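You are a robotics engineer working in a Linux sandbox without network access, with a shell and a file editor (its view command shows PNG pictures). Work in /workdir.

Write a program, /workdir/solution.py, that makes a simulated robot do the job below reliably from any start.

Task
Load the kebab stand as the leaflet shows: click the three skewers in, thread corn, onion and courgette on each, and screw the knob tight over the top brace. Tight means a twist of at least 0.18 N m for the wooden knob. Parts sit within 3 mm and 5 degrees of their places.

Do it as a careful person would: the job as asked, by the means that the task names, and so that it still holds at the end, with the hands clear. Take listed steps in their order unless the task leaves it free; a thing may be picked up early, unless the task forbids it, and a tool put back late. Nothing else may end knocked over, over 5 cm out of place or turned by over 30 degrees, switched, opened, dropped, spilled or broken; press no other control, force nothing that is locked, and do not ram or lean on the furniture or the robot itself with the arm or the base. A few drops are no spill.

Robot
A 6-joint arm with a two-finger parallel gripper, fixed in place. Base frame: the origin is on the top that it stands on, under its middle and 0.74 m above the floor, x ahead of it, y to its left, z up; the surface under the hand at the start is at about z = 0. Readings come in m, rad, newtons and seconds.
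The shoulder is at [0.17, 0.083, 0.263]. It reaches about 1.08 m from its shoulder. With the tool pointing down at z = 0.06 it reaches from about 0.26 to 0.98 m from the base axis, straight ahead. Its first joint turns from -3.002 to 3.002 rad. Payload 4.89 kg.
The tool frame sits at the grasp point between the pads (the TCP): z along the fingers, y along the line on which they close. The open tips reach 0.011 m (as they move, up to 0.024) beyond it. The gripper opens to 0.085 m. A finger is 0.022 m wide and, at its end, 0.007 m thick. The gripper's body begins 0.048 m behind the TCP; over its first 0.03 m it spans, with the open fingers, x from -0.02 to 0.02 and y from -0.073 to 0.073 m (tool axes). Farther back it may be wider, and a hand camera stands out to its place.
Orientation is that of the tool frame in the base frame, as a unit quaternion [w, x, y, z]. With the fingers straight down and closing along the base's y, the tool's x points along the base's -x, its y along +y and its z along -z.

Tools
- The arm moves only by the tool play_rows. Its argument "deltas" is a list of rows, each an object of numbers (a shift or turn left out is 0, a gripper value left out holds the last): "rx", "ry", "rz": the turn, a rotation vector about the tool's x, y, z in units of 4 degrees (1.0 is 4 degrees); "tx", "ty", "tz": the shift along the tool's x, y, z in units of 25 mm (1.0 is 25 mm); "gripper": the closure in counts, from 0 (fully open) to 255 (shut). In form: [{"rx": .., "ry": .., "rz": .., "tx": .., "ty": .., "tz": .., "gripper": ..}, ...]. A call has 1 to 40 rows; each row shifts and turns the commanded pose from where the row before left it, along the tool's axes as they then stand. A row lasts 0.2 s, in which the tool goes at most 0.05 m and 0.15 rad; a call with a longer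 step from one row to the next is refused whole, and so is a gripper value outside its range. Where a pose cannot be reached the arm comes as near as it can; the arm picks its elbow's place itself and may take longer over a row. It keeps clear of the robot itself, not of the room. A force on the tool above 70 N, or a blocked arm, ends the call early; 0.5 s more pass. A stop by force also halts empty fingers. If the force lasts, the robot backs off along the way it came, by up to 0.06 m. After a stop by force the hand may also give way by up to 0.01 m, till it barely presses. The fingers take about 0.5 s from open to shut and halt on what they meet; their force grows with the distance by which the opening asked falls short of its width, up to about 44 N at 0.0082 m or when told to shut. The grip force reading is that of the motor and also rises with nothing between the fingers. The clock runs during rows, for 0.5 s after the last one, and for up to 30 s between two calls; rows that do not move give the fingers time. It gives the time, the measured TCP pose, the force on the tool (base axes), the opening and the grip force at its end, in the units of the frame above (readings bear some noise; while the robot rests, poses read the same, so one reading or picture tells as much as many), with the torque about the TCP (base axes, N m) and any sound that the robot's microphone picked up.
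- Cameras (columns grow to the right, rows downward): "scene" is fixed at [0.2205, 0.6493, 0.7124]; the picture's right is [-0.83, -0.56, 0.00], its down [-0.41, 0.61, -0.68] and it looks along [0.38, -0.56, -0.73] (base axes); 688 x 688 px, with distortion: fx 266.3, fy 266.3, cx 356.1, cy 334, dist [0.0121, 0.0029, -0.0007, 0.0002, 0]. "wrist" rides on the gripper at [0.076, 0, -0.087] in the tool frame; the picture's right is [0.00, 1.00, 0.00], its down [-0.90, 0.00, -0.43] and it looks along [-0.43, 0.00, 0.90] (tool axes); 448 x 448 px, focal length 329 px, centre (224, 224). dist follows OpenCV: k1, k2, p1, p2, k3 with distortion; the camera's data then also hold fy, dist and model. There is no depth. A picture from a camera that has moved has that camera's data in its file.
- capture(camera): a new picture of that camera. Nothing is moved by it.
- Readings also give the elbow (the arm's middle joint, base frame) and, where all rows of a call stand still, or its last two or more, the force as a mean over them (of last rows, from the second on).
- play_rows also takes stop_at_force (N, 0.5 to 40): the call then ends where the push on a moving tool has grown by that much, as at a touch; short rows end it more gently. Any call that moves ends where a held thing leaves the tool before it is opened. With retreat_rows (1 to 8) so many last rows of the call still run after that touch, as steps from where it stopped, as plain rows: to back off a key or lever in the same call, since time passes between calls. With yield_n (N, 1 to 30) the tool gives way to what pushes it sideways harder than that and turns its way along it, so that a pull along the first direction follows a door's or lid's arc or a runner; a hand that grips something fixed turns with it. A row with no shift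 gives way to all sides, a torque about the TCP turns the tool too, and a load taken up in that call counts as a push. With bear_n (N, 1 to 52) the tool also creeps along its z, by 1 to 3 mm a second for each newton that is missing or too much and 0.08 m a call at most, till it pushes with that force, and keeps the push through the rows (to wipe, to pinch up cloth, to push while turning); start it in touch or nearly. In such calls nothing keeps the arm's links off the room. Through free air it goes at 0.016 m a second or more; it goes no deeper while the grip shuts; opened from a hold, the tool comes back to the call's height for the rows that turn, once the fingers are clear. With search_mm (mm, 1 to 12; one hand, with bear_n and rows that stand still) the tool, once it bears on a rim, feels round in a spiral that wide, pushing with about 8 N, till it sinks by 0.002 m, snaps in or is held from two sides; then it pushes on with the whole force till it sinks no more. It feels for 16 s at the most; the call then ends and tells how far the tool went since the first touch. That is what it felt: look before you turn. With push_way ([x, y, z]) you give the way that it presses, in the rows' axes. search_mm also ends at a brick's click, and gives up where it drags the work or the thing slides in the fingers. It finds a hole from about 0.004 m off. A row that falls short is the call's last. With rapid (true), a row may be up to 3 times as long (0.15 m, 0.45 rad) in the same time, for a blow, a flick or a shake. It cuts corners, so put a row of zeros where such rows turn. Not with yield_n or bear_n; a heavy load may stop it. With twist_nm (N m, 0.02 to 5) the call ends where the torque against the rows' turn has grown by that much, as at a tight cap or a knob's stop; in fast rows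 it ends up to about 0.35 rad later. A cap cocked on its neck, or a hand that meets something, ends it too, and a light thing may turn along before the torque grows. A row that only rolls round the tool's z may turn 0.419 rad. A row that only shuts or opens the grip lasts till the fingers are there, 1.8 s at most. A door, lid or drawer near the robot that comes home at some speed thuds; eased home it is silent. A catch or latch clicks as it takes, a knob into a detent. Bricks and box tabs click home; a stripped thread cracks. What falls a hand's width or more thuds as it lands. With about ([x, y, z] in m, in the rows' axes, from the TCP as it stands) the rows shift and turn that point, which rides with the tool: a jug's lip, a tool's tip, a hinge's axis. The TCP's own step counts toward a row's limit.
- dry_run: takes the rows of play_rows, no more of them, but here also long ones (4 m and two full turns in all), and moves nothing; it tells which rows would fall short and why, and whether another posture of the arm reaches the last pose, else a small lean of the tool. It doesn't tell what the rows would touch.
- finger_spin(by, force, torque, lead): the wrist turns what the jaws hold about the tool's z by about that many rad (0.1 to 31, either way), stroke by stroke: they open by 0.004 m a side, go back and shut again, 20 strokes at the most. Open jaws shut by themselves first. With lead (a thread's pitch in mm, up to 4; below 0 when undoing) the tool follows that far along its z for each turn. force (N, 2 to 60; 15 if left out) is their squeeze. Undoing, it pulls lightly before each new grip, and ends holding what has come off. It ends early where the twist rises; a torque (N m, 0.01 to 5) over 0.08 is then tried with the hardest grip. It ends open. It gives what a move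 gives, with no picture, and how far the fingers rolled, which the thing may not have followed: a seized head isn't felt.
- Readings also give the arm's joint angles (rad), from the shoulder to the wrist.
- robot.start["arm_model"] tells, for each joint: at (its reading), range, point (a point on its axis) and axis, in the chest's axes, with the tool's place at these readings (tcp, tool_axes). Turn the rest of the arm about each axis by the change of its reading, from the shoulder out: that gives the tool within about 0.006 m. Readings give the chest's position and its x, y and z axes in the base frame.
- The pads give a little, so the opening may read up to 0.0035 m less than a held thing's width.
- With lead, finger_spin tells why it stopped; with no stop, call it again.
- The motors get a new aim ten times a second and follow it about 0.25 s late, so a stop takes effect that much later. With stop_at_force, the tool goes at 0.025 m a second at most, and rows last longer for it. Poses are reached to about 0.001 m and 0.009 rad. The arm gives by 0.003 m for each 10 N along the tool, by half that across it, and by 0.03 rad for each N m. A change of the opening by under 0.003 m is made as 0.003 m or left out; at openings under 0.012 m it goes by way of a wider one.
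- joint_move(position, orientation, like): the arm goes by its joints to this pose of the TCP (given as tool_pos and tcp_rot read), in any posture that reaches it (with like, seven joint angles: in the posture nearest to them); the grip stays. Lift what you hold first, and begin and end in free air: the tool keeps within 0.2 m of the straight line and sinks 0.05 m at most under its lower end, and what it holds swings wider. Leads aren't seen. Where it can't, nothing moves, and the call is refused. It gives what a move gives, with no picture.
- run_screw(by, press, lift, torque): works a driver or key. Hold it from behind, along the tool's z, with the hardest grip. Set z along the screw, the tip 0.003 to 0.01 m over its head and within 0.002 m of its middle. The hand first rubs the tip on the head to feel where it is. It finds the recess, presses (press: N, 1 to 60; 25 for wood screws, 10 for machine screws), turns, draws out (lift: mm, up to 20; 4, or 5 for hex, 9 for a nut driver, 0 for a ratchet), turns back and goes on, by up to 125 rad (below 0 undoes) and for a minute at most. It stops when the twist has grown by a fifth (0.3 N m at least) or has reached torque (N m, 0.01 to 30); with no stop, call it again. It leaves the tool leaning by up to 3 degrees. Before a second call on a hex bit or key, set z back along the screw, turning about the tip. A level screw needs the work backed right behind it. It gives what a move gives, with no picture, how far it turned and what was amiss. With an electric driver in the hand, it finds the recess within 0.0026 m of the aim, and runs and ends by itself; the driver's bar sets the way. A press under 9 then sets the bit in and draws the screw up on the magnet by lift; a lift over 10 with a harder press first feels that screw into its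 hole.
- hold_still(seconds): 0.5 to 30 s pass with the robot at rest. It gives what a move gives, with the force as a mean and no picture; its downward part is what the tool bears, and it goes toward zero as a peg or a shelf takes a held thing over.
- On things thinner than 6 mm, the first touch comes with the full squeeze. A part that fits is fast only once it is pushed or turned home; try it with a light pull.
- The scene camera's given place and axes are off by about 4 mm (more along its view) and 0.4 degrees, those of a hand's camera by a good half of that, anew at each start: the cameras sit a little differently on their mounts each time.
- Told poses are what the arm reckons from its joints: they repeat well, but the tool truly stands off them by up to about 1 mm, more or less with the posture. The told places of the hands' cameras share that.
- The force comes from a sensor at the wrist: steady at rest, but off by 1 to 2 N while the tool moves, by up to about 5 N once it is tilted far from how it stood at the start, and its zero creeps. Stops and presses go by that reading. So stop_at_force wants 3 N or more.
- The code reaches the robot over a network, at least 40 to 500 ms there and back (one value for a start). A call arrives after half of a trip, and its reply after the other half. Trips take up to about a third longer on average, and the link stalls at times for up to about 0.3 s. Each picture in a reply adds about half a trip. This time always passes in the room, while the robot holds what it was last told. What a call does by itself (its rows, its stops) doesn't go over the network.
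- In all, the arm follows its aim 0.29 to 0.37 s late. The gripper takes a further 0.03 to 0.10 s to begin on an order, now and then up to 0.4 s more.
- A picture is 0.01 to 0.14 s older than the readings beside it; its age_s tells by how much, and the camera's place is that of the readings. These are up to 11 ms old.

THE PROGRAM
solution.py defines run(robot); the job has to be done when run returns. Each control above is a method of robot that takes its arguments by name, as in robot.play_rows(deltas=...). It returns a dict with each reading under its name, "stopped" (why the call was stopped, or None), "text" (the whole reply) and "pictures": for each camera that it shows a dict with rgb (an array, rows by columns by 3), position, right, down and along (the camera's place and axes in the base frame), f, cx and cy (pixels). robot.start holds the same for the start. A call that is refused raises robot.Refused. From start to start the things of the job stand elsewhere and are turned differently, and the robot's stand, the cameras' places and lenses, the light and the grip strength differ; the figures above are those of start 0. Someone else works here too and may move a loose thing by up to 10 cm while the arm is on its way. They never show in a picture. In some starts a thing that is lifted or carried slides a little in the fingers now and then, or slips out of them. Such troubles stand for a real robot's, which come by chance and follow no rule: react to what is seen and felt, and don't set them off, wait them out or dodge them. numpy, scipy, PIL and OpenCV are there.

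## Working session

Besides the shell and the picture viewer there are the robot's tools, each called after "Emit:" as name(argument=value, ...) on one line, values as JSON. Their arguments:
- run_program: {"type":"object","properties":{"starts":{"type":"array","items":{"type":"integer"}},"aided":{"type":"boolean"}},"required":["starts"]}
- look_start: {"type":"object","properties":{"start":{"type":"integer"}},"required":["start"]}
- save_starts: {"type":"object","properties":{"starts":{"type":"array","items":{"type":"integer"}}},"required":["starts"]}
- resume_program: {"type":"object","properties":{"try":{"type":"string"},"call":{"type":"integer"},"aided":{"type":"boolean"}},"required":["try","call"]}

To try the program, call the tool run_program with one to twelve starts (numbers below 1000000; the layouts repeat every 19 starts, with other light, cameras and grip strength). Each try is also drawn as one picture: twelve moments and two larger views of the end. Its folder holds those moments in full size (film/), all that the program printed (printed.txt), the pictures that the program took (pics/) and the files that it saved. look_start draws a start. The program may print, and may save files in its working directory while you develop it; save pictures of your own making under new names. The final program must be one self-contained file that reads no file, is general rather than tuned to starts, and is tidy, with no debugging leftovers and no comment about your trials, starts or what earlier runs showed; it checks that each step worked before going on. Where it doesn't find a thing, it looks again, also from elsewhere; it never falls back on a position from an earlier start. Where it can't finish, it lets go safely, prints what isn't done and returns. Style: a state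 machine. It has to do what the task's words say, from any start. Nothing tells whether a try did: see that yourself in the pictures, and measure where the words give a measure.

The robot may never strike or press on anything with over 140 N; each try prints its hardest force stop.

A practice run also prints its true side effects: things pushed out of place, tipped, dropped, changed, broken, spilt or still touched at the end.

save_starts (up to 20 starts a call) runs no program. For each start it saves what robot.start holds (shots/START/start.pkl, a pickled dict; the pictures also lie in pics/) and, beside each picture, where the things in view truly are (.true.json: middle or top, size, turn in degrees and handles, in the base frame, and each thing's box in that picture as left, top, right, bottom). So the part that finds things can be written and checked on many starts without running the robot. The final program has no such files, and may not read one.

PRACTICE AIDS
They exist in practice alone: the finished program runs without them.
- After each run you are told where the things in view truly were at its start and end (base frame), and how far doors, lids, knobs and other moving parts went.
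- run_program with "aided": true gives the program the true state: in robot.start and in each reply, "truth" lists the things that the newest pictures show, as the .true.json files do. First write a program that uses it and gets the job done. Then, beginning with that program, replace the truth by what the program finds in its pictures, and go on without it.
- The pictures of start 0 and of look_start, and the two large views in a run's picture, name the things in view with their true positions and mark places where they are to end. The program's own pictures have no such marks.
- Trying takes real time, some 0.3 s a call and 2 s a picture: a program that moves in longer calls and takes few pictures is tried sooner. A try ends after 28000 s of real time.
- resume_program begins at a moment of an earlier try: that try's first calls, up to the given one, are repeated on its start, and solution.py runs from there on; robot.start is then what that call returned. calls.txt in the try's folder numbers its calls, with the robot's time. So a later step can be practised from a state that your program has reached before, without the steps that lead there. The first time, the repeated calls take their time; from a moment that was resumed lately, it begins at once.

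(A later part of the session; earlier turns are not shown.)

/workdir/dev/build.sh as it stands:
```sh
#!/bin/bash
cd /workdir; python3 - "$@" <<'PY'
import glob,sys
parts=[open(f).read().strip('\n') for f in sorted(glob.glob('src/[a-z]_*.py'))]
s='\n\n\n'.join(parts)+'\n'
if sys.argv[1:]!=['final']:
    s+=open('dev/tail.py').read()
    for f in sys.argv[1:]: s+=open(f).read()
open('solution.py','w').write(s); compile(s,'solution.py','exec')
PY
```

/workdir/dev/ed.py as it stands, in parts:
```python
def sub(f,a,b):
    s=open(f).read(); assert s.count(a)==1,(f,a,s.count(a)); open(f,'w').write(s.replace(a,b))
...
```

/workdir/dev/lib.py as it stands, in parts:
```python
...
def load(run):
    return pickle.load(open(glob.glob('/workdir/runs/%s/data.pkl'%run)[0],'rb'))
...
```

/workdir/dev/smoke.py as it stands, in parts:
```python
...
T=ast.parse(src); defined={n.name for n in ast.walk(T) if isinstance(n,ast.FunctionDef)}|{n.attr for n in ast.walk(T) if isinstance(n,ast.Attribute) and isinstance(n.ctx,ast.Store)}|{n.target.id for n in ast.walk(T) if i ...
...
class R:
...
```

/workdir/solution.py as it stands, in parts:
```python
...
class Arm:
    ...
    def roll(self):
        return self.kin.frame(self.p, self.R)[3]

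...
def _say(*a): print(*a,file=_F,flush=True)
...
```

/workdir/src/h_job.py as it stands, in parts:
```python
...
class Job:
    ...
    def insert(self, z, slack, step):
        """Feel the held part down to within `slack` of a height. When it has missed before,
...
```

```bash
cd /workdir; cat src/h_job.py
```

```text
# ---------------------------------------------------------------- what is where

SURVEY_HEIGHT = 0.37
PALM_ON_TIP = SKEWER.seat + ROD - 0.048     # TCP height at which a seated skewer meets the palm
AMPLE_TWIST = 0.31          # N m; the leaflet asks for 0.18
HOVER = 0.065               # the last look at a part is taken from this far above the grasp


class World:
    """The robot's picture of the table, kept up to date with the hand camera."""

    def __init__(self, arm):
        self.arm = arm
        self.room = Room(View(arm.robot.start["pictures"]["scene"]), arm.kin.pivot)
        self.mount, self.bias = np.zeros(6), np.zeros(3)
        self.camera_places = []     # as stated, from the TCP, each with the tool's axes
        self.parts = []         # loose on the table
        self.rack = []          # the spots of the skewer rack's holes
        self.stand = None
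        self.held = None        # the part in the hand, with its pose in the tool frame

    def pilot(self, without=None):
        """A pilot that knows of everything on the table but one thing."""
        points = [thing.surface() for thing in (self.room, self.stand, *self.parts)
                  if thing and thing is not without]
        points += [surface(Pose(spot), [(0.024 * UP, 0.028, 0.0)]) for spot in self.rack]
        return Pilot(self.arm, np.vstack(points), self.held)

    def outward(self, point):
        return bearing(point - self.arm.kin.pivot)

    def carried(self):
        """Where the held part is now."""
        return self.held.pose.carried_by(self.arm.position, self.arm.axes)

    def capture(self):
        picture = self.arm.robot.capture(camera="wrist")["pictures"]["wrist"]
        self.camera_places.append((picture["position"] - self.arm.position, self.arm.axes))
        view = View(picture, self.mount, self.bias)
        for box in finger_boxes(self.arm.gap):
            view.hide(self.arm.position + corners(box) @ self.arm.axes.T)
        return view

    def calibrate(self, views):
        """Fit the camera's mounting to views of the empty stand from several sides, after taking
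        out the share of its stated place that does not turn with the tool."""
        places, axes = zip(*self.camera_places)
        terms = np.vstack([np.hstack([R, np.eye(3)[:, :2]]) for R in axes])
        self.bias = np.r_[np.linalg.lstsq(terms, np.ravel(places), rcond=None)[0][3:], 0]
        for view in views:
            view.bias = self.bias
        fit = fit_circles(views, self.stand.pose, self.stand.circles(), [0.01, 0.01, 0, 0, 0, 0.1],
                          (0.008, 0.003, 0.0015), self.mount)
        if fit.support[1:].mean() < 0.8:
            raise Setback("the pictures of the stand disagree")
        self.mount, self.stand.pose = fit.mount, fit.pose

    def look(self, poses):
        self.pilot().go(poses)
        return self.capture()

    def note_parts(self, view, centre, half):
        """Bring the list of loose parts up to date round a point; returns those seen."""
        self.room.carve(view)
        if self.stand and self.stand.loads:
            view.hide(self.stand.surface())
        found = find_parts(view, Chart(at_height(centre, 0.027), half, 0.0015))

        def outdated(part):
            colour, clear = view.sample(rings(part.pose.origin, [0.008, 0.012], 12))
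            return ((is_table(colour) & clear).mean() > 0.9
                    or any(flat_distance(part.pose.origin, new.pose.origin) < 0.025 for new in found))

        self.parts = [part for part in self.parts if not outdated(part)] + found
        for part in found:
            self.room.exempt(part.pose.origin, 0.075 if part.kind is BRACE else 0.04)
            if part.kind is SKEWER:
                spot = at_height(part.pose.origin, 0)
                self.rack = [old for old in self.rack if norm(old - spot) > 0.025] + [spot]
        return found

    def note_stand(self, view, centre, half):
        """Measure the stand where it was, or else search round a point; true if it is seen."""
        stand = self.stand or Stand(Pose(np.zeros(3)))
        pose = ((self.stand and fit_stand(view, stand, stand.pose))
                or find_stand(view, stand, centre, half))
        if pose:
            self.stand, stand.pose = stand, pose
            self.room.exempt(pose.origin, TRAY_RADIUS + 0.02)
        return bool(pose)

    def sweep(self, wanted, height):
        """Look over the table, outwards from what is known, for as long as `wanted` asks for it.
        It takes the mask of unseen places and returns those that still matter."""
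        room, arm = self.room, self.arm
        reach = flat_distance(room.ground, arm.kin.pivot)
        unseen = room.table & (reach > 0.2) & (reach < 1.05)
        for _ in range(30):
            if self.stand:
                unseen &= flat_distance(room.ground, self.stand.pose.origin) < 0.7
            gain = room.chart.ring_mean(wanted(unseen), 0, height / 2) * (reach > 0.28) * room.table
            if gain.max() < 0.03:
                return
            known = [thing.pose.origin for thing in (self.stand, *self.parts) if thing]
            gain *= np.exp(-flat_distance(room.ground, arm.p) / 0.8
                           - flat_distance(room.ground, np.mean(known or [room.middle], 0)) / 0.4)
            target = room.ground[np.unravel_index(gain.argmax(), gain.shape)]
            unseen &= flat_distance(room.ground, target) > 0.1
            try:
                view = self.look(viewpoints(target, self.outward(target), height, deg(16)))
            except NoWay:
                unseen &= flat_distance(room.ground, target) > height / 2
                continue
            self.note_stand(view, target, 0.33)
            self.note_parts(view, target, 0.33)
            unseen &= ~view.covers(room.ground)

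    def past_load(self, view):
        """A picture without what the held part covers."""
        masked = copy.copy(view)
        masked.clear = view.clear.copy()
        for cylinder in self.held.kind.body if self.held else ():
            masked.hide(surface(self.carried(), [cylinder]))
        return masked

    def watch_stand(self, heading):
        """Look down on the stand and measure it; returns the picture."""
        hang = -(self.held.surface() @ TOOL_DOWN)[:, 2].min() if self.held else 0.025
        for swerve, lift in ((0, 0), (0.6, 0.1), (-0.6, 0.15), (0, 0)):
            before = at_height(self.stand.pose.origin, 0.05)
            view = self.look(viewpoints(before, heading + swerve, POST_TOP + 0.03 + hang + lift, deg(8)))
            if (self.note_stand(self.past_load(view), before, 0.25)
                    and flat_distance(self.stand.pose.origin, before) < 0.03):
                return view
        raise Setback("the stand is not to be seen")

    def confirm_stand(self):
        """Before the hand lets go: is the stand still under it?"""
        fit = fit_circles([self.past_load(self.capture())], self.stand.pose, self.stand.circles(),
                          [0.003, 0.003, 0, 0, 0, 0.03])
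        _say("confirm", fit.support.round(2), (fit.pose.origin - self.stand.pose.origin).round(4))
        if fit.support[0] < 0.4 or norm(fit.pose.origin - self.stand.pose.origin) > 0.005:
            raise Setback("the stand has moved")


# ---------------------------------------------------------------- the job

State = enum.Enum("State", "SURVEY CALIBRATE CHOOSE LOCATE APPROACH GRASP SET_DOWN CARRY CLICK_IN "
                           "THREAD_ON SEAT_BRACE SCREW_ON TIGHTEN VERIFY RECOVER GIVE_UP FINISH DONE")


def heading_of(R):
    return bearing(-R[:, 0])


class Job:
    """The state machine: each state is the method of its name and returns the next state."""

    def __init__(self, robot):
        self.arm = Arm(robot)
        self.world = World(self.arm)
        self.calibrated = False
        self.surveys = 0
        self.setbacks = 0           # since the last part went on
        self.misses = 0             # of the place on the stand, with the present grip
        self.part = None            # the one being fetched
        self.sightings = []         # of that part: (picture, pose)
        self.grasp_pose = None
        self.place = None           # on the stand

    def run(self, state=State.SURVEY):
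        while state is not State.DONE:
            try:
                state = getattr(self, state.name.lower())()
            except Setback as why:
                print(f"{state.name.lower()}: {why}")
                self.setbacks += 1
                state = State.RECOVER if self.setbacks < 8 else State.GIVE_UP

    def still_to_load(self):
        done = len(self.world.stand.loads) if self.world.stand else 0
        return [kind for kind in LEAFLET_ORDER for _ in range(kind.count)][done:]

    def survey(self):
        """Find the stand and the parts, and see what is round them."""
        arm, world = self.arm, self.world
        todo = self.still_to_load()

        def wanted(unseen):
            have = [part.kind for part in world.parts]
            if not world.stand or any(have.count(kind) < todo.count(kind) for kind in todo):
                return unseen
            spots = np.array([thing.pose.origin for thing in (world.stand, *world.parts)])
            near = flat_distance(world.room.ground[:, :, None], spots).min(-1) < 0.15
            return unseen & near & ~world.room.seen

        arm.line(world.pilot().over(arm.p, arm.R, max(arm.p[2], SURVEY_HEIGHT)))
        arm.settle()
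        world.sweep(wanted, SURVEY_HEIGHT - 0.045 * (-self.surveys % 3))
        self.surveys += 1
        if not world.stand or todo[0] not in [part.kind for part in world.parts]:
            raise Setback(f"no {todo[0].name if world.stand else 'stand'} was found")
        return State.CHOOSE

    def calibrate(self):
        """Find how the camera really sits on the hand, from all sides of the empty stand."""
        world, stand = self.world, self.world.stand
        views = []
        for swerve, height in ((0, SURVEY_HEIGHT), (-115, 0.215), (0, 0.215), (115, 0.215)):
            centre = at_height(stand.pose.origin, SOCKET_TOP)
            views.append(world.look(viewpoints(centre, world.outward(centre) + deg(swerve), height)))
            if not world.note_stand(views[-1], centre, 0.25):
                raise Setback("the stand is not where it was")
        world.calibrate(views)
        self.calibrated = True
        return State.CHOOSE

    def choose(self):
        """Take up the leaflet's next step."""
        world, todo = self.world, self.still_to_load()
        if not todo:
            return State.FINISH
        parts = [part for part in world.parts if part.kind is todo[0]]
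        if not parts or not world.stand:
            return State.SURVEY
        if not self.calibrated:
            return State.CALIBRATE
        self.part = min(parts, key=lambda part: next(self.grasps(part), [np.inf])[0])
        return State.LOCATE

    def grasps(self, part):
        """Ways to grip a part, best first: (cost, p, R)."""
        kind, axis = part.kind, part.pose.axis
        pinch = part.pose.origin + (kind.grip - 0.012) * axis
        outward = self.world.outward(pinch)
        options = []
        for heading, lean in itertools.product(HEADINGS, LEANS):
            R = attitude(heading, lean, axis)
            cost = (abs(lean) / deg(25) + 0.5 * (lean != 0) + 0.1 * abs(wrap(heading - outward)))
            options.append((cost, pinch - 0.012 * R[:, 2] + 0.008 * abs(np.sin(lean)) * axis, R))
        return self.world.pilot(without=part).rank(options, kind.width + 0.018, HOVER * axis)

    def sight_part(self, view):
        """Find the wanted part in a picture, wherever it has got to."""
        old = self.part
        found = [part for part in self.world.note_parts(view, old.pose.origin, 0.15)
                 if part.kind is old.kind]
        if not found:
            return False
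        self.part = min(found, key=lambda part: flat_distance(part.pose.origin, old.pose.origin))
        if flat_distance(self.part.pose.origin, old.pose.origin) > 0.015:
            self.sightings = []
        self.sightings.append((view, self.part.pose))
        return True

    def locate(self):
        """Look down on the part, and from elsewhere if it does not show."""
        world, centre = self.world, self.part.pose.origin
        _, _, R = next(self.grasps(self.part), (0, 0, attitude(world.outward(centre))))
        self.sightings = []
        for swerve, height, side in ((0, 0.20, 0.05), (0.8, 0.28, -0.06), (-0.8, 0.28, 0.06)):
            if self.sight_part(world.look(viewpoints(centre, heading_of(R) + swerve, height, deg(5), side))):
                return State.APPROACH
            if self.part not in world.parts:
                break
        world.parts = [part for part in world.parts if part is not self.part]
        raise Setback(f"the {self.part.kind.name} is not where it was")

    def approach(self):
        """Hover over the part in line with the grasp, and measure it from there."""
        arm, world, kind = self.arm, self.world, self.part.kind
        arm.jaws(kind.width + 0.018)
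        if len(self.sightings) < 2:
            self.part.pose = Pose(self.part.pose.origin, turn(self.part.pose.yaw * UP))
        for _ in range(4):
            planned = self.part.pose
            p, R = world.pilot().reach(self.grasps(self.part), HOVER * planned.axis)
            if not self.sight_part(world.capture()):
                raise Setback(f"the {kind.name} has gone")
            if len(self.sightings) < 2:
                return State.LOCATE
            pose = measure_part(*zip(*self.sightings), kind)
            if not pose:
                raise Setback(f"the pictures of the {kind.name} disagree")
            self.part.pose = pose
            change = swing(pose.axis) @ swing(planned.axis).T
            self.grasp_pose = pose.origin + change @ (p - planned.origin), change @ R
            if (norm(pose.origin - planned.origin) < 0.012 and norm(pose.axis - planned.axis) < deg(4)
                    and arm.can_follow([self.grasp_pose])):
                return State.GRASP
        raise Setback(f"the {kind.name} does not keep still")

    def grasp(self):
        arm, world, part = self.arm, self.world, self.part
        kind, axis = part.kind, part.pose.axis
        p, R = self.grasp_pose
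        arm.line(p + 0.045 * axis + 0.015 * axis * (kind is SKEWER), R)
        if arm.feel(p, 8):
            raise Setback(f"the fingers met something on the way to the {kind.name}")
        arm.jaws(kind.width - (0.006 if kind in SLICES else 0.009))
        if not arm.holds(kind.width):
            raise Setback(f"the fingers closed to {arm.gap:.4f} m on the {kind.name}")
        pose = part.pose.seen_from(arm.position, arm.axes)
        pose.origin[1] = 0
        world.held = Part(kind, pose)
        world.parts.remove(part)
        self.misses = 0
        arm.line(p + 0.04 * axis, step=0.012)
        leaning = -pose.axis[2] < np.cos(deg(3))
        return State.SET_DOWN if kind is KNOB and leaning else State.CARRY

    def tool_pose(self, pose):
        """Where the tool has to be for the held part to have this pose."""
        held = self.world.held.pose
        R = pose.axes @ held.axes.T
        return pose.origin - R @ held.origin, R

    def lower(self, z, force, step=0.005):
        """Feel the held part down to a height; returns by how much it stays above it."""
        arm = self.arm
        origin = self.world.held.pose.carried_by(arm.p, arm.R).origin
        arm.feel(arm.p + (z - origin[2]) * UP, force, step)
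        return self.world.carried().origin[2] - z

    def insert(self, z, slack, step):
        """Feel the held part down to within `slack` of a height. When it has missed before,
        feel round for the hole as well."""
        arm, world = self.arm, self.world
        short = self.lower(z, 12, step)
        if short > slack and self.misses:
            arm.call("play_rows", deltas=[{}], bear_n=8, search_mm=5, push_way=(-UP @ arm.R).tolist())
            arm.lose_track()
            short = world.carried().origin[2] - z
        if short > slack:
            self.misses += 1
            raise Setback(f"the {world.held.kind.name} did not go into its place")
        world.confirm_stand()

    def release(self, kind=None):
        """Open the fingers and lift them clear."""
        arm, world = self.arm, self.world
        arm.jaws((kind or world.held.kind).width + 0.014)
        world.held = None
        arm.line(world.pilot().over(arm.p, arm.R, arm.p[2] + 0.08), step=0.025)

    def set_down(self):
        """Stand the held part on a free spot in easy reach, to be gripped afresh."""
        arm, world = self.arm, self.world
        kind, room, pilot = world.held.kind, world.room, world.pilot()
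        free = ndimage.binary_erosion(room.bare & room.table, iterations=6)
        reach = flat_distance(room.ground, arm.kin.pivot)
        spots = room.ground[free & (reach > 0.38) & (reach < 0.82)]
        space = np.minimum(KDTree(pilot.obstacles[:, :2]).query(spots[:, :2])[0], 0.09)
        spot = spots[np.argmax(space - 0.05 * flat_distance(spots, arm.p))]
        poses = (Pose(spot + kind.top * UP, turn(yaw * UP)) for yaw in HEADINGS)
        options = [(norm(rotvec(arm.R.T @ R)) / 5, p, R) for p, R in map(self.tool_pose, poses)]
        pilot.reach(pilot.rank(options, kind.width + 0.014, HOVER * UP), 0.02 * UP)
        self.lower(kind.top - 0.003, 4, 0.003)
        self.part = Part(kind, Pose(spot + kind.top * UP))
        world.parts.append(self.part)
        self.release()
        return State.LOCATE

    def placings(self):
        """Ways to hold the part over a place that is ready for it, best first: (cost, p, R)."""
        world, stand, kind = self.world, self.world.stand, self.world.held.kind
        yaws = np.arange(3) * 2 * np.pi / 3 if kind is BRACE else HEADINGS
        seat = stand.seat(kind, self.place)
        inward = bearing(stand.pose.origin - seat.origin)
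        options = []
        for yaw in yaws:
            p, R = self.tool_pose(seat.changed(np.r_[0, 0, 0, yaw * UP]))
            cost = 0.1 * abs(self.arm.kin.frame(p, R)[3])
            if self.place is not None:
                cost += 0.2 * abs(wrap(heading_of(R) - inward))
            options.append((cost, p + (self.lowest(kind) - kind.seat) * UP, R))
        return world.pilot().rank(options, kind.width + 0.014, 0.08 * UP)

    def carry(self):
        """Bring the part over its place, measuring the stand on the way."""
        arm, world, stand = self.arm, self.world, self.world.stand
        kind = world.held.kind
        self.place = None
        if kind.count == 3:
            self.place = next(k for k in range(3) if (kind, k) not in stand.loads)
        _, _, R = next(self.placings(), (0, 0, arm.R))
        view = world.watch_stand(heading_of(R))
        self.check_grip(view)
        rise = POST_TOP + 0.012 + kind.depth - self.lowest(kind)
        world.pilot().reach(self.placings(), rise * UP)
        return {SKEWER: State.CLICK_IN, BRACE: State.SEAT_BRACE,
                KNOB: State.SCREW_ON}.get(kind, State.THREAD_ON)

    def lowest(self, kind):
        """How far down the hand can bring a part before a skewer's point meets the palm."""
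        return max(kind.seat, PALM_ON_TIP + 0.005 - kind.grip) if kind in SLICES else kind.seat

    def check_grip(self, view):
        """Allow for the part having slid in the fingers."""
        arm, world = self.arm, self.world
        if not arm.holds(world.held.kind.width):
            raise Setback(f"the {world.held.kind.name} has slipped out")
        expected = world.carried()
        seen = fit_held(view, world.held.kind, expected)
        if seen and (expected.origin - seen.origin) @ expected.axis > 0.002:
            _say("slid", (expected.origin - seen.origin).round(4))
            world.held.pose = seen.seen_from(arm.position, arm.axes)

    def click_in(self):
        """Put the peg into its socket, and press on the skewer's point with the palm."""
        arm, world = self.arm, self.world
        arm.line(arm.p + (SOCKET_TOP + PEG + 0.012 - world.carried().origin[2]) * UP)
        self.insert(SKEWER.seat - 0.003, 0.011, 0.003)
        rod = world.carried()
        if -arm.R[2, 2] < np.cos(deg(3)):
            arm.jaws(0.02)
            arm.line(at_height(rod.origin, SKEWER.seat + SKEWER.grip + 0.004), attitude(heading_of(arm.R)))
            arm.jaws(0)
        arm.sounds.clear()
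        for depth in np.arange(0.014, 0.032, 0.003):
            stopped = arm.follow(arm.straight(at_height(arm.p, PALM_ON_TIP - depth), arm.R, 0.004))
            if stopped or arm.heard("snap", "click") or arm.force[2] > 55:
                break
        arm.follow(arm.straight(at_height(arm.p, PALM_ON_TIP), arm.R, 0.01))
        if not arm.heard("snap", "click"):
            raise Setback("the skewer did not click in")
        self.release()
        return State.VERIFY

    def thread_on(self):
        """Lower the slice over the skewer as far as the palm allows, and let it slide home."""
        kind = self.world.held.kind
        lowest = self.lowest(kind) + 0.001
        self.insert(lowest, SKEWER.seat + ROD + kind.depth - 0.016 - lowest, 0.005)
        self.release()
        return State.VERIFY

    def seat_brace(self):
        """Lower the hub over the post, and the three eyes over the skewers."""
        self.insert(BRACE.seat - 0.003, 0.011, 0.003)
        self.release()
        return State.VERIFY

    def screw_on(self):
        """Set the knob on the post and spin it down until it meets the brace."""
        arm, world = self.arm, self.world
        if not 0.002 < self.lower(KNOB.seat, 5, 0.003) < 0.012:
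            raise Setback("the knob did not come to rest on the post")
        world.confirm_stand()
        world.held, rolled = None, 0.0
        while rolled < 60:
            stopped = arm.call("finger_spin", by=24, force=20, torque=0.07, lead=1.25)
            arm.lose_track()
            rolled += arm.reading["fingers rolled"]
            if stopped:
                return State.TIGHTEN
        raise Setback("the knob turns without taking the thread")

    def tighten(self):
        """Turn the knob on with the hardest grip, pressing down so that the stand stays put."""
        arm, world = self.arm, self.world
        arm.line(at_height(arm.p, KNOB.seat + KNOB.grip), arm.R @ turn(-arm.roll * UP))
        slack, twists = arm.twist(), [0.0]
        arm.jaws(0)
        arm.line(arm.p - 0.004 * UP)
        while twists[-1] < AMPLE_TWIST and len(twists) - np.argmax(twists) < 5 and len(twists) < 24:
            arm.line(arm.p, arm.R @ turn(deg(7) * UP))
            twists.append(arm.twist() - slack)
        _say("twists", np.round(twists, 2).tolist())
        arm.line(arm.p + 0.004 * UP)
        self.release(KNOB)
        self.twist = np.sort(twists)[-2:].mean()
        return State.VERIFY

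    def verify(self):
        """Look whether the part sits where it should."""
        world, stand, kind = self.world, self.world.stand, self.part.kind
        stand.loads.append((kind, self.place))
        for swerve in (0, 1.0, -1.0):
            try:
                view = world.watch_stand(heading_of(self.arm.R) + swerve)
            except Setback:
                break
            rise = height_over_seat(view, kind, stand.seat(kind, self.place))
            _say("rise", rise)
            if rise is not None and (rise < 0.004 or kind in (CORN, ONION)):
                self.setbacks = 0
                return State.CHOOSE
        stand.loads.pop()
        raise Setback(f"the {kind.name} does not sit in its place")

    def recover(self):
        """Back out upwards; go on with the part if it is still in the hand, else fetch anew."""
        arm, world = self.arm, self.world
        held = world.held
        if held and not arm.holds(held.kind.width):
            world.held = held = None
        if not held:
            arm.jaws(min(arm.gap + 0.016, 0.085) if arm.gap > 0.01 else 0.03)
        arm.lose_track()
        clear = POST_TOP + 0.02 - (held.surface() @ arm.R.T)[:, 2].min() if held else 0.2
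        arm.line(world.pilot().over(arm.p, arm.R, max(arm.p[2], clear)), step=0.02)
        arm.settle()
        if not held:
            return State.CHOOSE
        return State.SET_DOWN if self.misses > 1 and held.kind is not SKEWER else State.CARRY

    def give_up(self):
        print("Not done:", ", ".join(kind.name for kind in self.still_to_load()))
        return State.DONE

    def finish(self):
        """Take the hand well clear."""
        arm = self.arm
        arm.line(self.world.pilot().over(arm.p, arm.R, SURVEY_HEIGHT))
        print(f"The stand is loaded; the knob was tightened to {self.twist:.2f} N m.")
        return State.DONE


def run(robot):
    Job(robot).run()
```

Emit:
save_starts(starts=[19,28,47,105,1234,5000])

```text
shots/19: start.pkl, pics/000_scene.true.json, pics/000_wrist.true.json
shots/28: start.pkl, pics/000_scene.true.json, pics/000_wrist.true.json
shots/47: start.pkl, pics/000_scene.true.json, pics/000_wrist.true.json
shots/105: start.pkl, pics/000_scene.true.json, pics/000_wrist.true.json
shots/1234: start.pkl, pics/000_scene.true.json, pics/000_wrist.true.json
shots/5000: start.pkl, pics/000_scene.true.json, pics/000_wrist.true.json
```

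```bash
cd /workdir; cat dev/smoke.py dev/sum.py dev/pics.py dev/ed.py dev/x2.py; cat dev/lib.py | head -60; ls runs | tail -20
```

```text
import pickle,runpy,os,sys,numpy as np,ast,builtins,symtable
from scipy.spatial.transform import Rotation as Ro
src=open('/workdir/solution.py').read()
os.makedirs('/tmp/smoke',exist_ok=True); os.chdir('/tmp/smoke')
G=runpy.run_path('/workdir/solution.py')
def walk(t):
    for s in t.get_symbols():
        if s.is_global() and s.is_referenced() and s.get_name() not in G and not hasattr(builtins,s.get_name()) and s.get_name() not in('eye','out','_F','_RESUME','_prepare'): print('UNDEFINED',s.get_name(),'in',t.get_name())
    for c in t.get_children(): walk(c)
walk(symtable.symtable(src,'s','exec'))
T=ast.parse(src); defined={n.name for n in ast.walk(T) if isinstance(n,ast.FunctionDef)}|{n.attr for n in ast.walk(T) if isinstance(n,ast.Attribute) and isinstance(n.ctx,ast.Store)}|{n.target.id for n in ast.walk(T) if isinstance(n,ast.AnnAssign)}
for n in ast.walk(T):
    if isinstance(n,ast.Attribute) and (getattr(n.value,'id',None) in('self','arm','world','stand','kind','view','room','pilot','part','fit','pose','held') or getattr(n.value,'attr',None) in('arm','world','stand','kind','room','part','pose','held')) and n.attr not in defined|{'HEIGHTS'}: print('ATTR?',n.attr,n.lineno)
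    if isinstance(n,ast.Attribute) and getattr(n.value,'id',None)=='State' and n.attr not in G['State'].__members__: print('STATE?',n.attr)
class Stop(BaseException): pass
class R:
    class Refused(Exception): pass
    def __init__(s): s.start=pickle.load(open('/workdir/shots/0/start.pkl','rb')); s.r=dict(s.start); s.n=0
    def pose(s): return np.array(s.r['tool_pos']),Ro.from_quat(np.roll(s.r['tcp_rot'],-1))
    def tick(s):
        s.n+=1
        if s.n>12: raise Stop
        return s.r
    def play_rows(s,deltas,**k):
        p,q=s.pose()
        for d in deltas:
            p=p+q.apply([d.get(a,0)*.025 for a in('tx','ty','tz')]); q=q*Ro.from_rotvec([np.radians(4)*d.get(a,0) for a in('rx','ry','rz')])
        s.r=dict(s.r,tool_pos=p.tolist(),tcp_rot=np.roll(q.as_quat(),1).tolist()); return s.tick()
    def __getattr__(s,k): return lambda **kw: s.tick()
if '_RESUME' not in G:
    try: G['run'](R())
    except Stop: print('smoke ok')
import sys,glob,re,numpy as np
for run in [r for a in sys.argv[1:] for r in sorted(glob.glob('/workdir/runs/'+a))]:
    L=open(run+'/log.txt').read().splitlines(); out=[]; st=''
    for ln in L:
        if re.match('[A-Z_]+ cpu',ln): st=ln.split()[0]
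        m=re.search(r'#(\d+) pic (\d+) HELD (.*) d=(\[.*\]) dtilt=(\S+)',ln)
        if m and st=='CARRY':
            d=np.array(eval(m[4])); 
            if abs(d[2])>2 or abs(float(m[5]))>2 or ('brace' not in m[3] and np.hypot(*d[:2])>2): out.append('held@%s %s %s %s'%(m[2],m[3][:7],m[4],m[5]))
        if re.match('slid|twists|rise None',ln) or 'SETBACK' in ln or 'thud' in ln or 'left' in ln or 'leaves' in ln: out.append(ln.strip()[:150])
    print(run.split('/')[-1],'dry',sum('dry:' in l for l in L),'pics',sum(' pic ' in l for l in L),'|',' | '.join(out))
exec(open('/workdir/dev/lib.py').read())
# usage: pics.py cols scale run:i,j,k ...
ims=[]
for a in sys.argv[3:]:
    r,ii=a.split(':'); L=load(r)['log']
    for i in ii.split(','): ims.append(lab(L[int(i)]['pic']['rgb'],'%s %s %s'%(r,i,L[int(i)]['tag'])))
grid(ims,int(sys.argv[1]),'/workdir/dev/v.png',float(sys.argv[2]))
def sub(f,a,b):
    s=open(f).read(); assert s.count(a)==1,(f,a,s.count(a)); open(f,'w').write(s.replace(a,b))
def cut(f,a,b,new):
    s=open(f).read(); assert s.count(a)==1,(f,a,s.count(a)); i=s.index(a); k=s.index(b,i); open(f,'w').write(s[:i]+new+s[k:])

def _prepare(j):
    arm,world=j.arm,j.world; rng=np.random.default_rng(int(abs(arm.p[0])*1e4))
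    j.survey(); j.calibrate(); NM={'skewer':'steel skewer','knob':'wooden knob'}
    for part in sorted(world.parts,key=lambda p:LEAFLET_ORDER.index(p.kind)):
        j.part=part; k=part.kind
        try:
            s=State.LOCATE
            for _ in range(8):
                s=getattr(j,s.name.lower())()
                if s in(State.CARRY,State.SET_DOWN): break
            else: continue
            f=rng.choice([0,rng.uniform(0.1,0.75)]); p0=arm.p
            hang=-(world.held.surface()@TOOL_DOWN)[:,2].min(); pl=world.pilot()
            for pose in viewpoints(at_height(world.stand.pose.origin,0.05),heading_of(arm.R),POST_TOP+0.03+hang,deg(8)):
                path=pl.crowding(*pose,arm.gap,0.025,world.held)<0.5 and pl.route(*pose)
                if path: break
            n=int(f*len(path)); at=path[n][0]; rows=arm.rows(path[:n+4]); rows[n]['gripper']=int(255*(1-(k.width+0.008)/0.085))
            arm.call('play_rows',deltas=rows); arm.lose_track(); world.held=None; j.recover()
            arm.call('hold_still',seconds=2)
            out=None
            for sw,h in((0,0.33),(1,0.24)):
                world.look(viewpoints(at_height(at,0.02),world.outward(at)+sw,h,deg(8)))
                T=[t for t in _LOG[-1]['truth'] if t['name']==NM.get(k.name,k.name) and not any(flat_distance(t['centre'],q.pose.origin)<0.012 for q in world.parts)]
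                if T and not out: t=min(T,key=lambda t:flat_distance(t['centre'],at)); out=(round(float(flat_distance(t['centre'],at)),2),t['centre'][2],t['tilt'])
            print('%s h%.2f %s'%(k.name[:4],at[2],out),end='; ')
        except Setback as e: print(k.name[:4],'X',str(e)[:30],end='; '); world.held=None; j.recover()
    world.parts=[]; j.surveys=0
    try: j.survey()
    except Setback: pass
    _snap(j,'choose')
import sys,glob; sys.path.insert(0,'/workdir/dev')
from data import *
exec(''.join(open(f).read() for f in sorted(glob.glob('/workdir/src/[a-z]_*.py'))))
np.set_printoptions(precision=4,suppress=True,linewidth=200)
def mkview(d,mount=np.zeros(6)):
    v=View(d['pic'],mount,d.get('bias',np.zeros(3)))
    for b in finger_boxes(d['gap']): v.hide(d['p']+corners(b)@d['R'].T)
    return v
def show(v,c,half,cell,mark=None):
    ch=Chart(c,half,cell); col,ok=v.sample(ch.points); im=np.clip(col*115*(0.6+0.4*ok[...,None]),0,255).astype(np.uint8)
    return im
def load(run):
    return pickle.load(open(glob.glob('/workdir/runs/%s/data.pkl'%run)[0],'rb'))
def lview(d): return mkview(d,d['mount'])
def lab(im,t,sc=1): return cv2.putText(np.ascontiguousarray(cv2.resize(im,None,fx=sc,fy=sc)),t,(2,14),0,0.5,(255,255,0))
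020_start14
021_start14
022_start0
022_start1
022_start2
022_start3
023_start0
023_start1
023_start2
023_start3
024_start10
024_start4
024_start5
024_start6
024_start7
024_start8
025_start11
025_start13
025_start16
025_start7
```

```bash
cd /workdir; python3 - <<'E'
import pickle,numpy as np
from scipy.spatial.transform import Rotation as Ro
np.set_printoptions(precision=4,suppress=True)
for n in [0,3,9,19,28,47,105,1234,5000]:
    s=pickle.load(open(f'shots/{n}/start.pkl','rb')); R=Ro.from_quat(np.roll(s['tcp_rot'],-1)).as_matrix(); w=s['pictures']['wrist']
    print(n,np.array(s['tool_pos']),R.T@(np.array(w['position'])-s['tool_pos']),R.T@np.array(w['along']),w['f'],w['cx'],w['cy'],w.get('dist'),w['rgb'].shape,s['pictures']['scene']['rgb'].shape,s['chest position'],s['pictures']['scene']['position'])
E
python3 - <<'E'
import sys; sys.path.insert(0,'/workdir/dev')
from ed import *
f='/workdir/dev/build.sh'
sub(f,"open('solution.py','w')","else: s=''.join(l for l in s.splitlines(True) if '_say(' not in l)\nopen('solution.py','w')")
f='/workdir/src/h_job.py'
sub(f,"        self.place = None           # on the stand\n","        self.place = None           # on the stand\n        self.twist = 0.0            # to which the knob was tightened\n")
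E
dev/build.sh final && python3 dev/smoke.py; dev/build.sh && python3 dev/smoke.py
```

```text
0 [ 0.4426 -0.2873  0.3397] [ 0.0767 -0.0002 -0.0862] [-0.4305  0.0007  0.9026] 329.1 224.0 224.0 None (448, 448, 3) (688, 688, 3) [0.0001, -0.0, 0.2632] [0.2205 0.6493 0.7124]
3 [0.4302 0.0424 0.2643] [ 0.0762 -0.0015 -0.0864] [-0.4299 -0.0003  0.9029] 329.1 224.0 224.0 None (448, 448, 3) (688, 688, 3) [0.0001, -0.0001, 0.263] [ 0.0505 -0.6492  0.5525]
9 [ 0.4407 -0.1753  0.2782] [ 0.0747  0.0005 -0.0866] [-0.4314  0.      0.9022] 329.1 224.0 224.0 None (448, 448, 3) (688, 688, 3) [-0.0003, 0.0001, 0.263] [0.4003 0.4991 0.5525]
19 [ 0.5539 -0.1285  0.2516] [ 0.0755 -0.0011 -0.0863] [-0.4287 -0.0003  0.9035] 329.1 224.0 224.0 None (448, 448, 3) (688, 688, 3) [-0.0003, 0.0002, 0.2629] [ 0.0508 -0.6497  0.7123]
28 [ 0.3964 -0.4286  0.3227] [ 0.0746 -0.0002 -0.0864] [-0.4305  0.0005  0.9026] 329.1 224.0 224.0 None (448, 448, 3) (688, 688, 3) [-0.0002, 0.0001, 0.2628] [0.4001 0.4989 0.5529]
47 [ 0.3048 -0.3848  0.2758] [ 0.0766 -0.0013 -0.0857] [-0.4301  0.0002  0.9029] 329.1 224.0 224.0 None (448, 448, 3) (688, 688, 3) [-0.0001, 0.0001, 0.2632] [0.4004 0.4992 0.7124]
105 [ 0.4152 -0.2914  0.3114] [ 0.0755 -0.0005 -0.086 ] [-0.432   0.0001  0.9018] 329.1 224.0 224.0 None (448, 448, 3) (688, 688, 3) [0.0002, 0.0001, 0.2632] [ 0.0509 -0.4997  0.5524]
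1234 [ 0.4918 -0.2699  0.3357] [ 0.0774  0.0001 -0.086 ] [-0.4305  0.0001  0.9025] 329.1 224.0 224.0 None (448, 448, 3) (688, 688, 3) [0.0, 0.0001, 0.263] [ 0.0508 -0.6495  0.5525]
5000 [ 0.3213 -0.4343  0.3178] [ 0.0759  0.0014 -0.0865] [-0.4312 -0.0007  0.9022] 329.1 224.0 224.0 None (448, 448, 3) (688, 688, 3) [0.0001, -0.0, 0.263] [0.4003 0.4989 0.5528]
smoke ok
smoke ok
```

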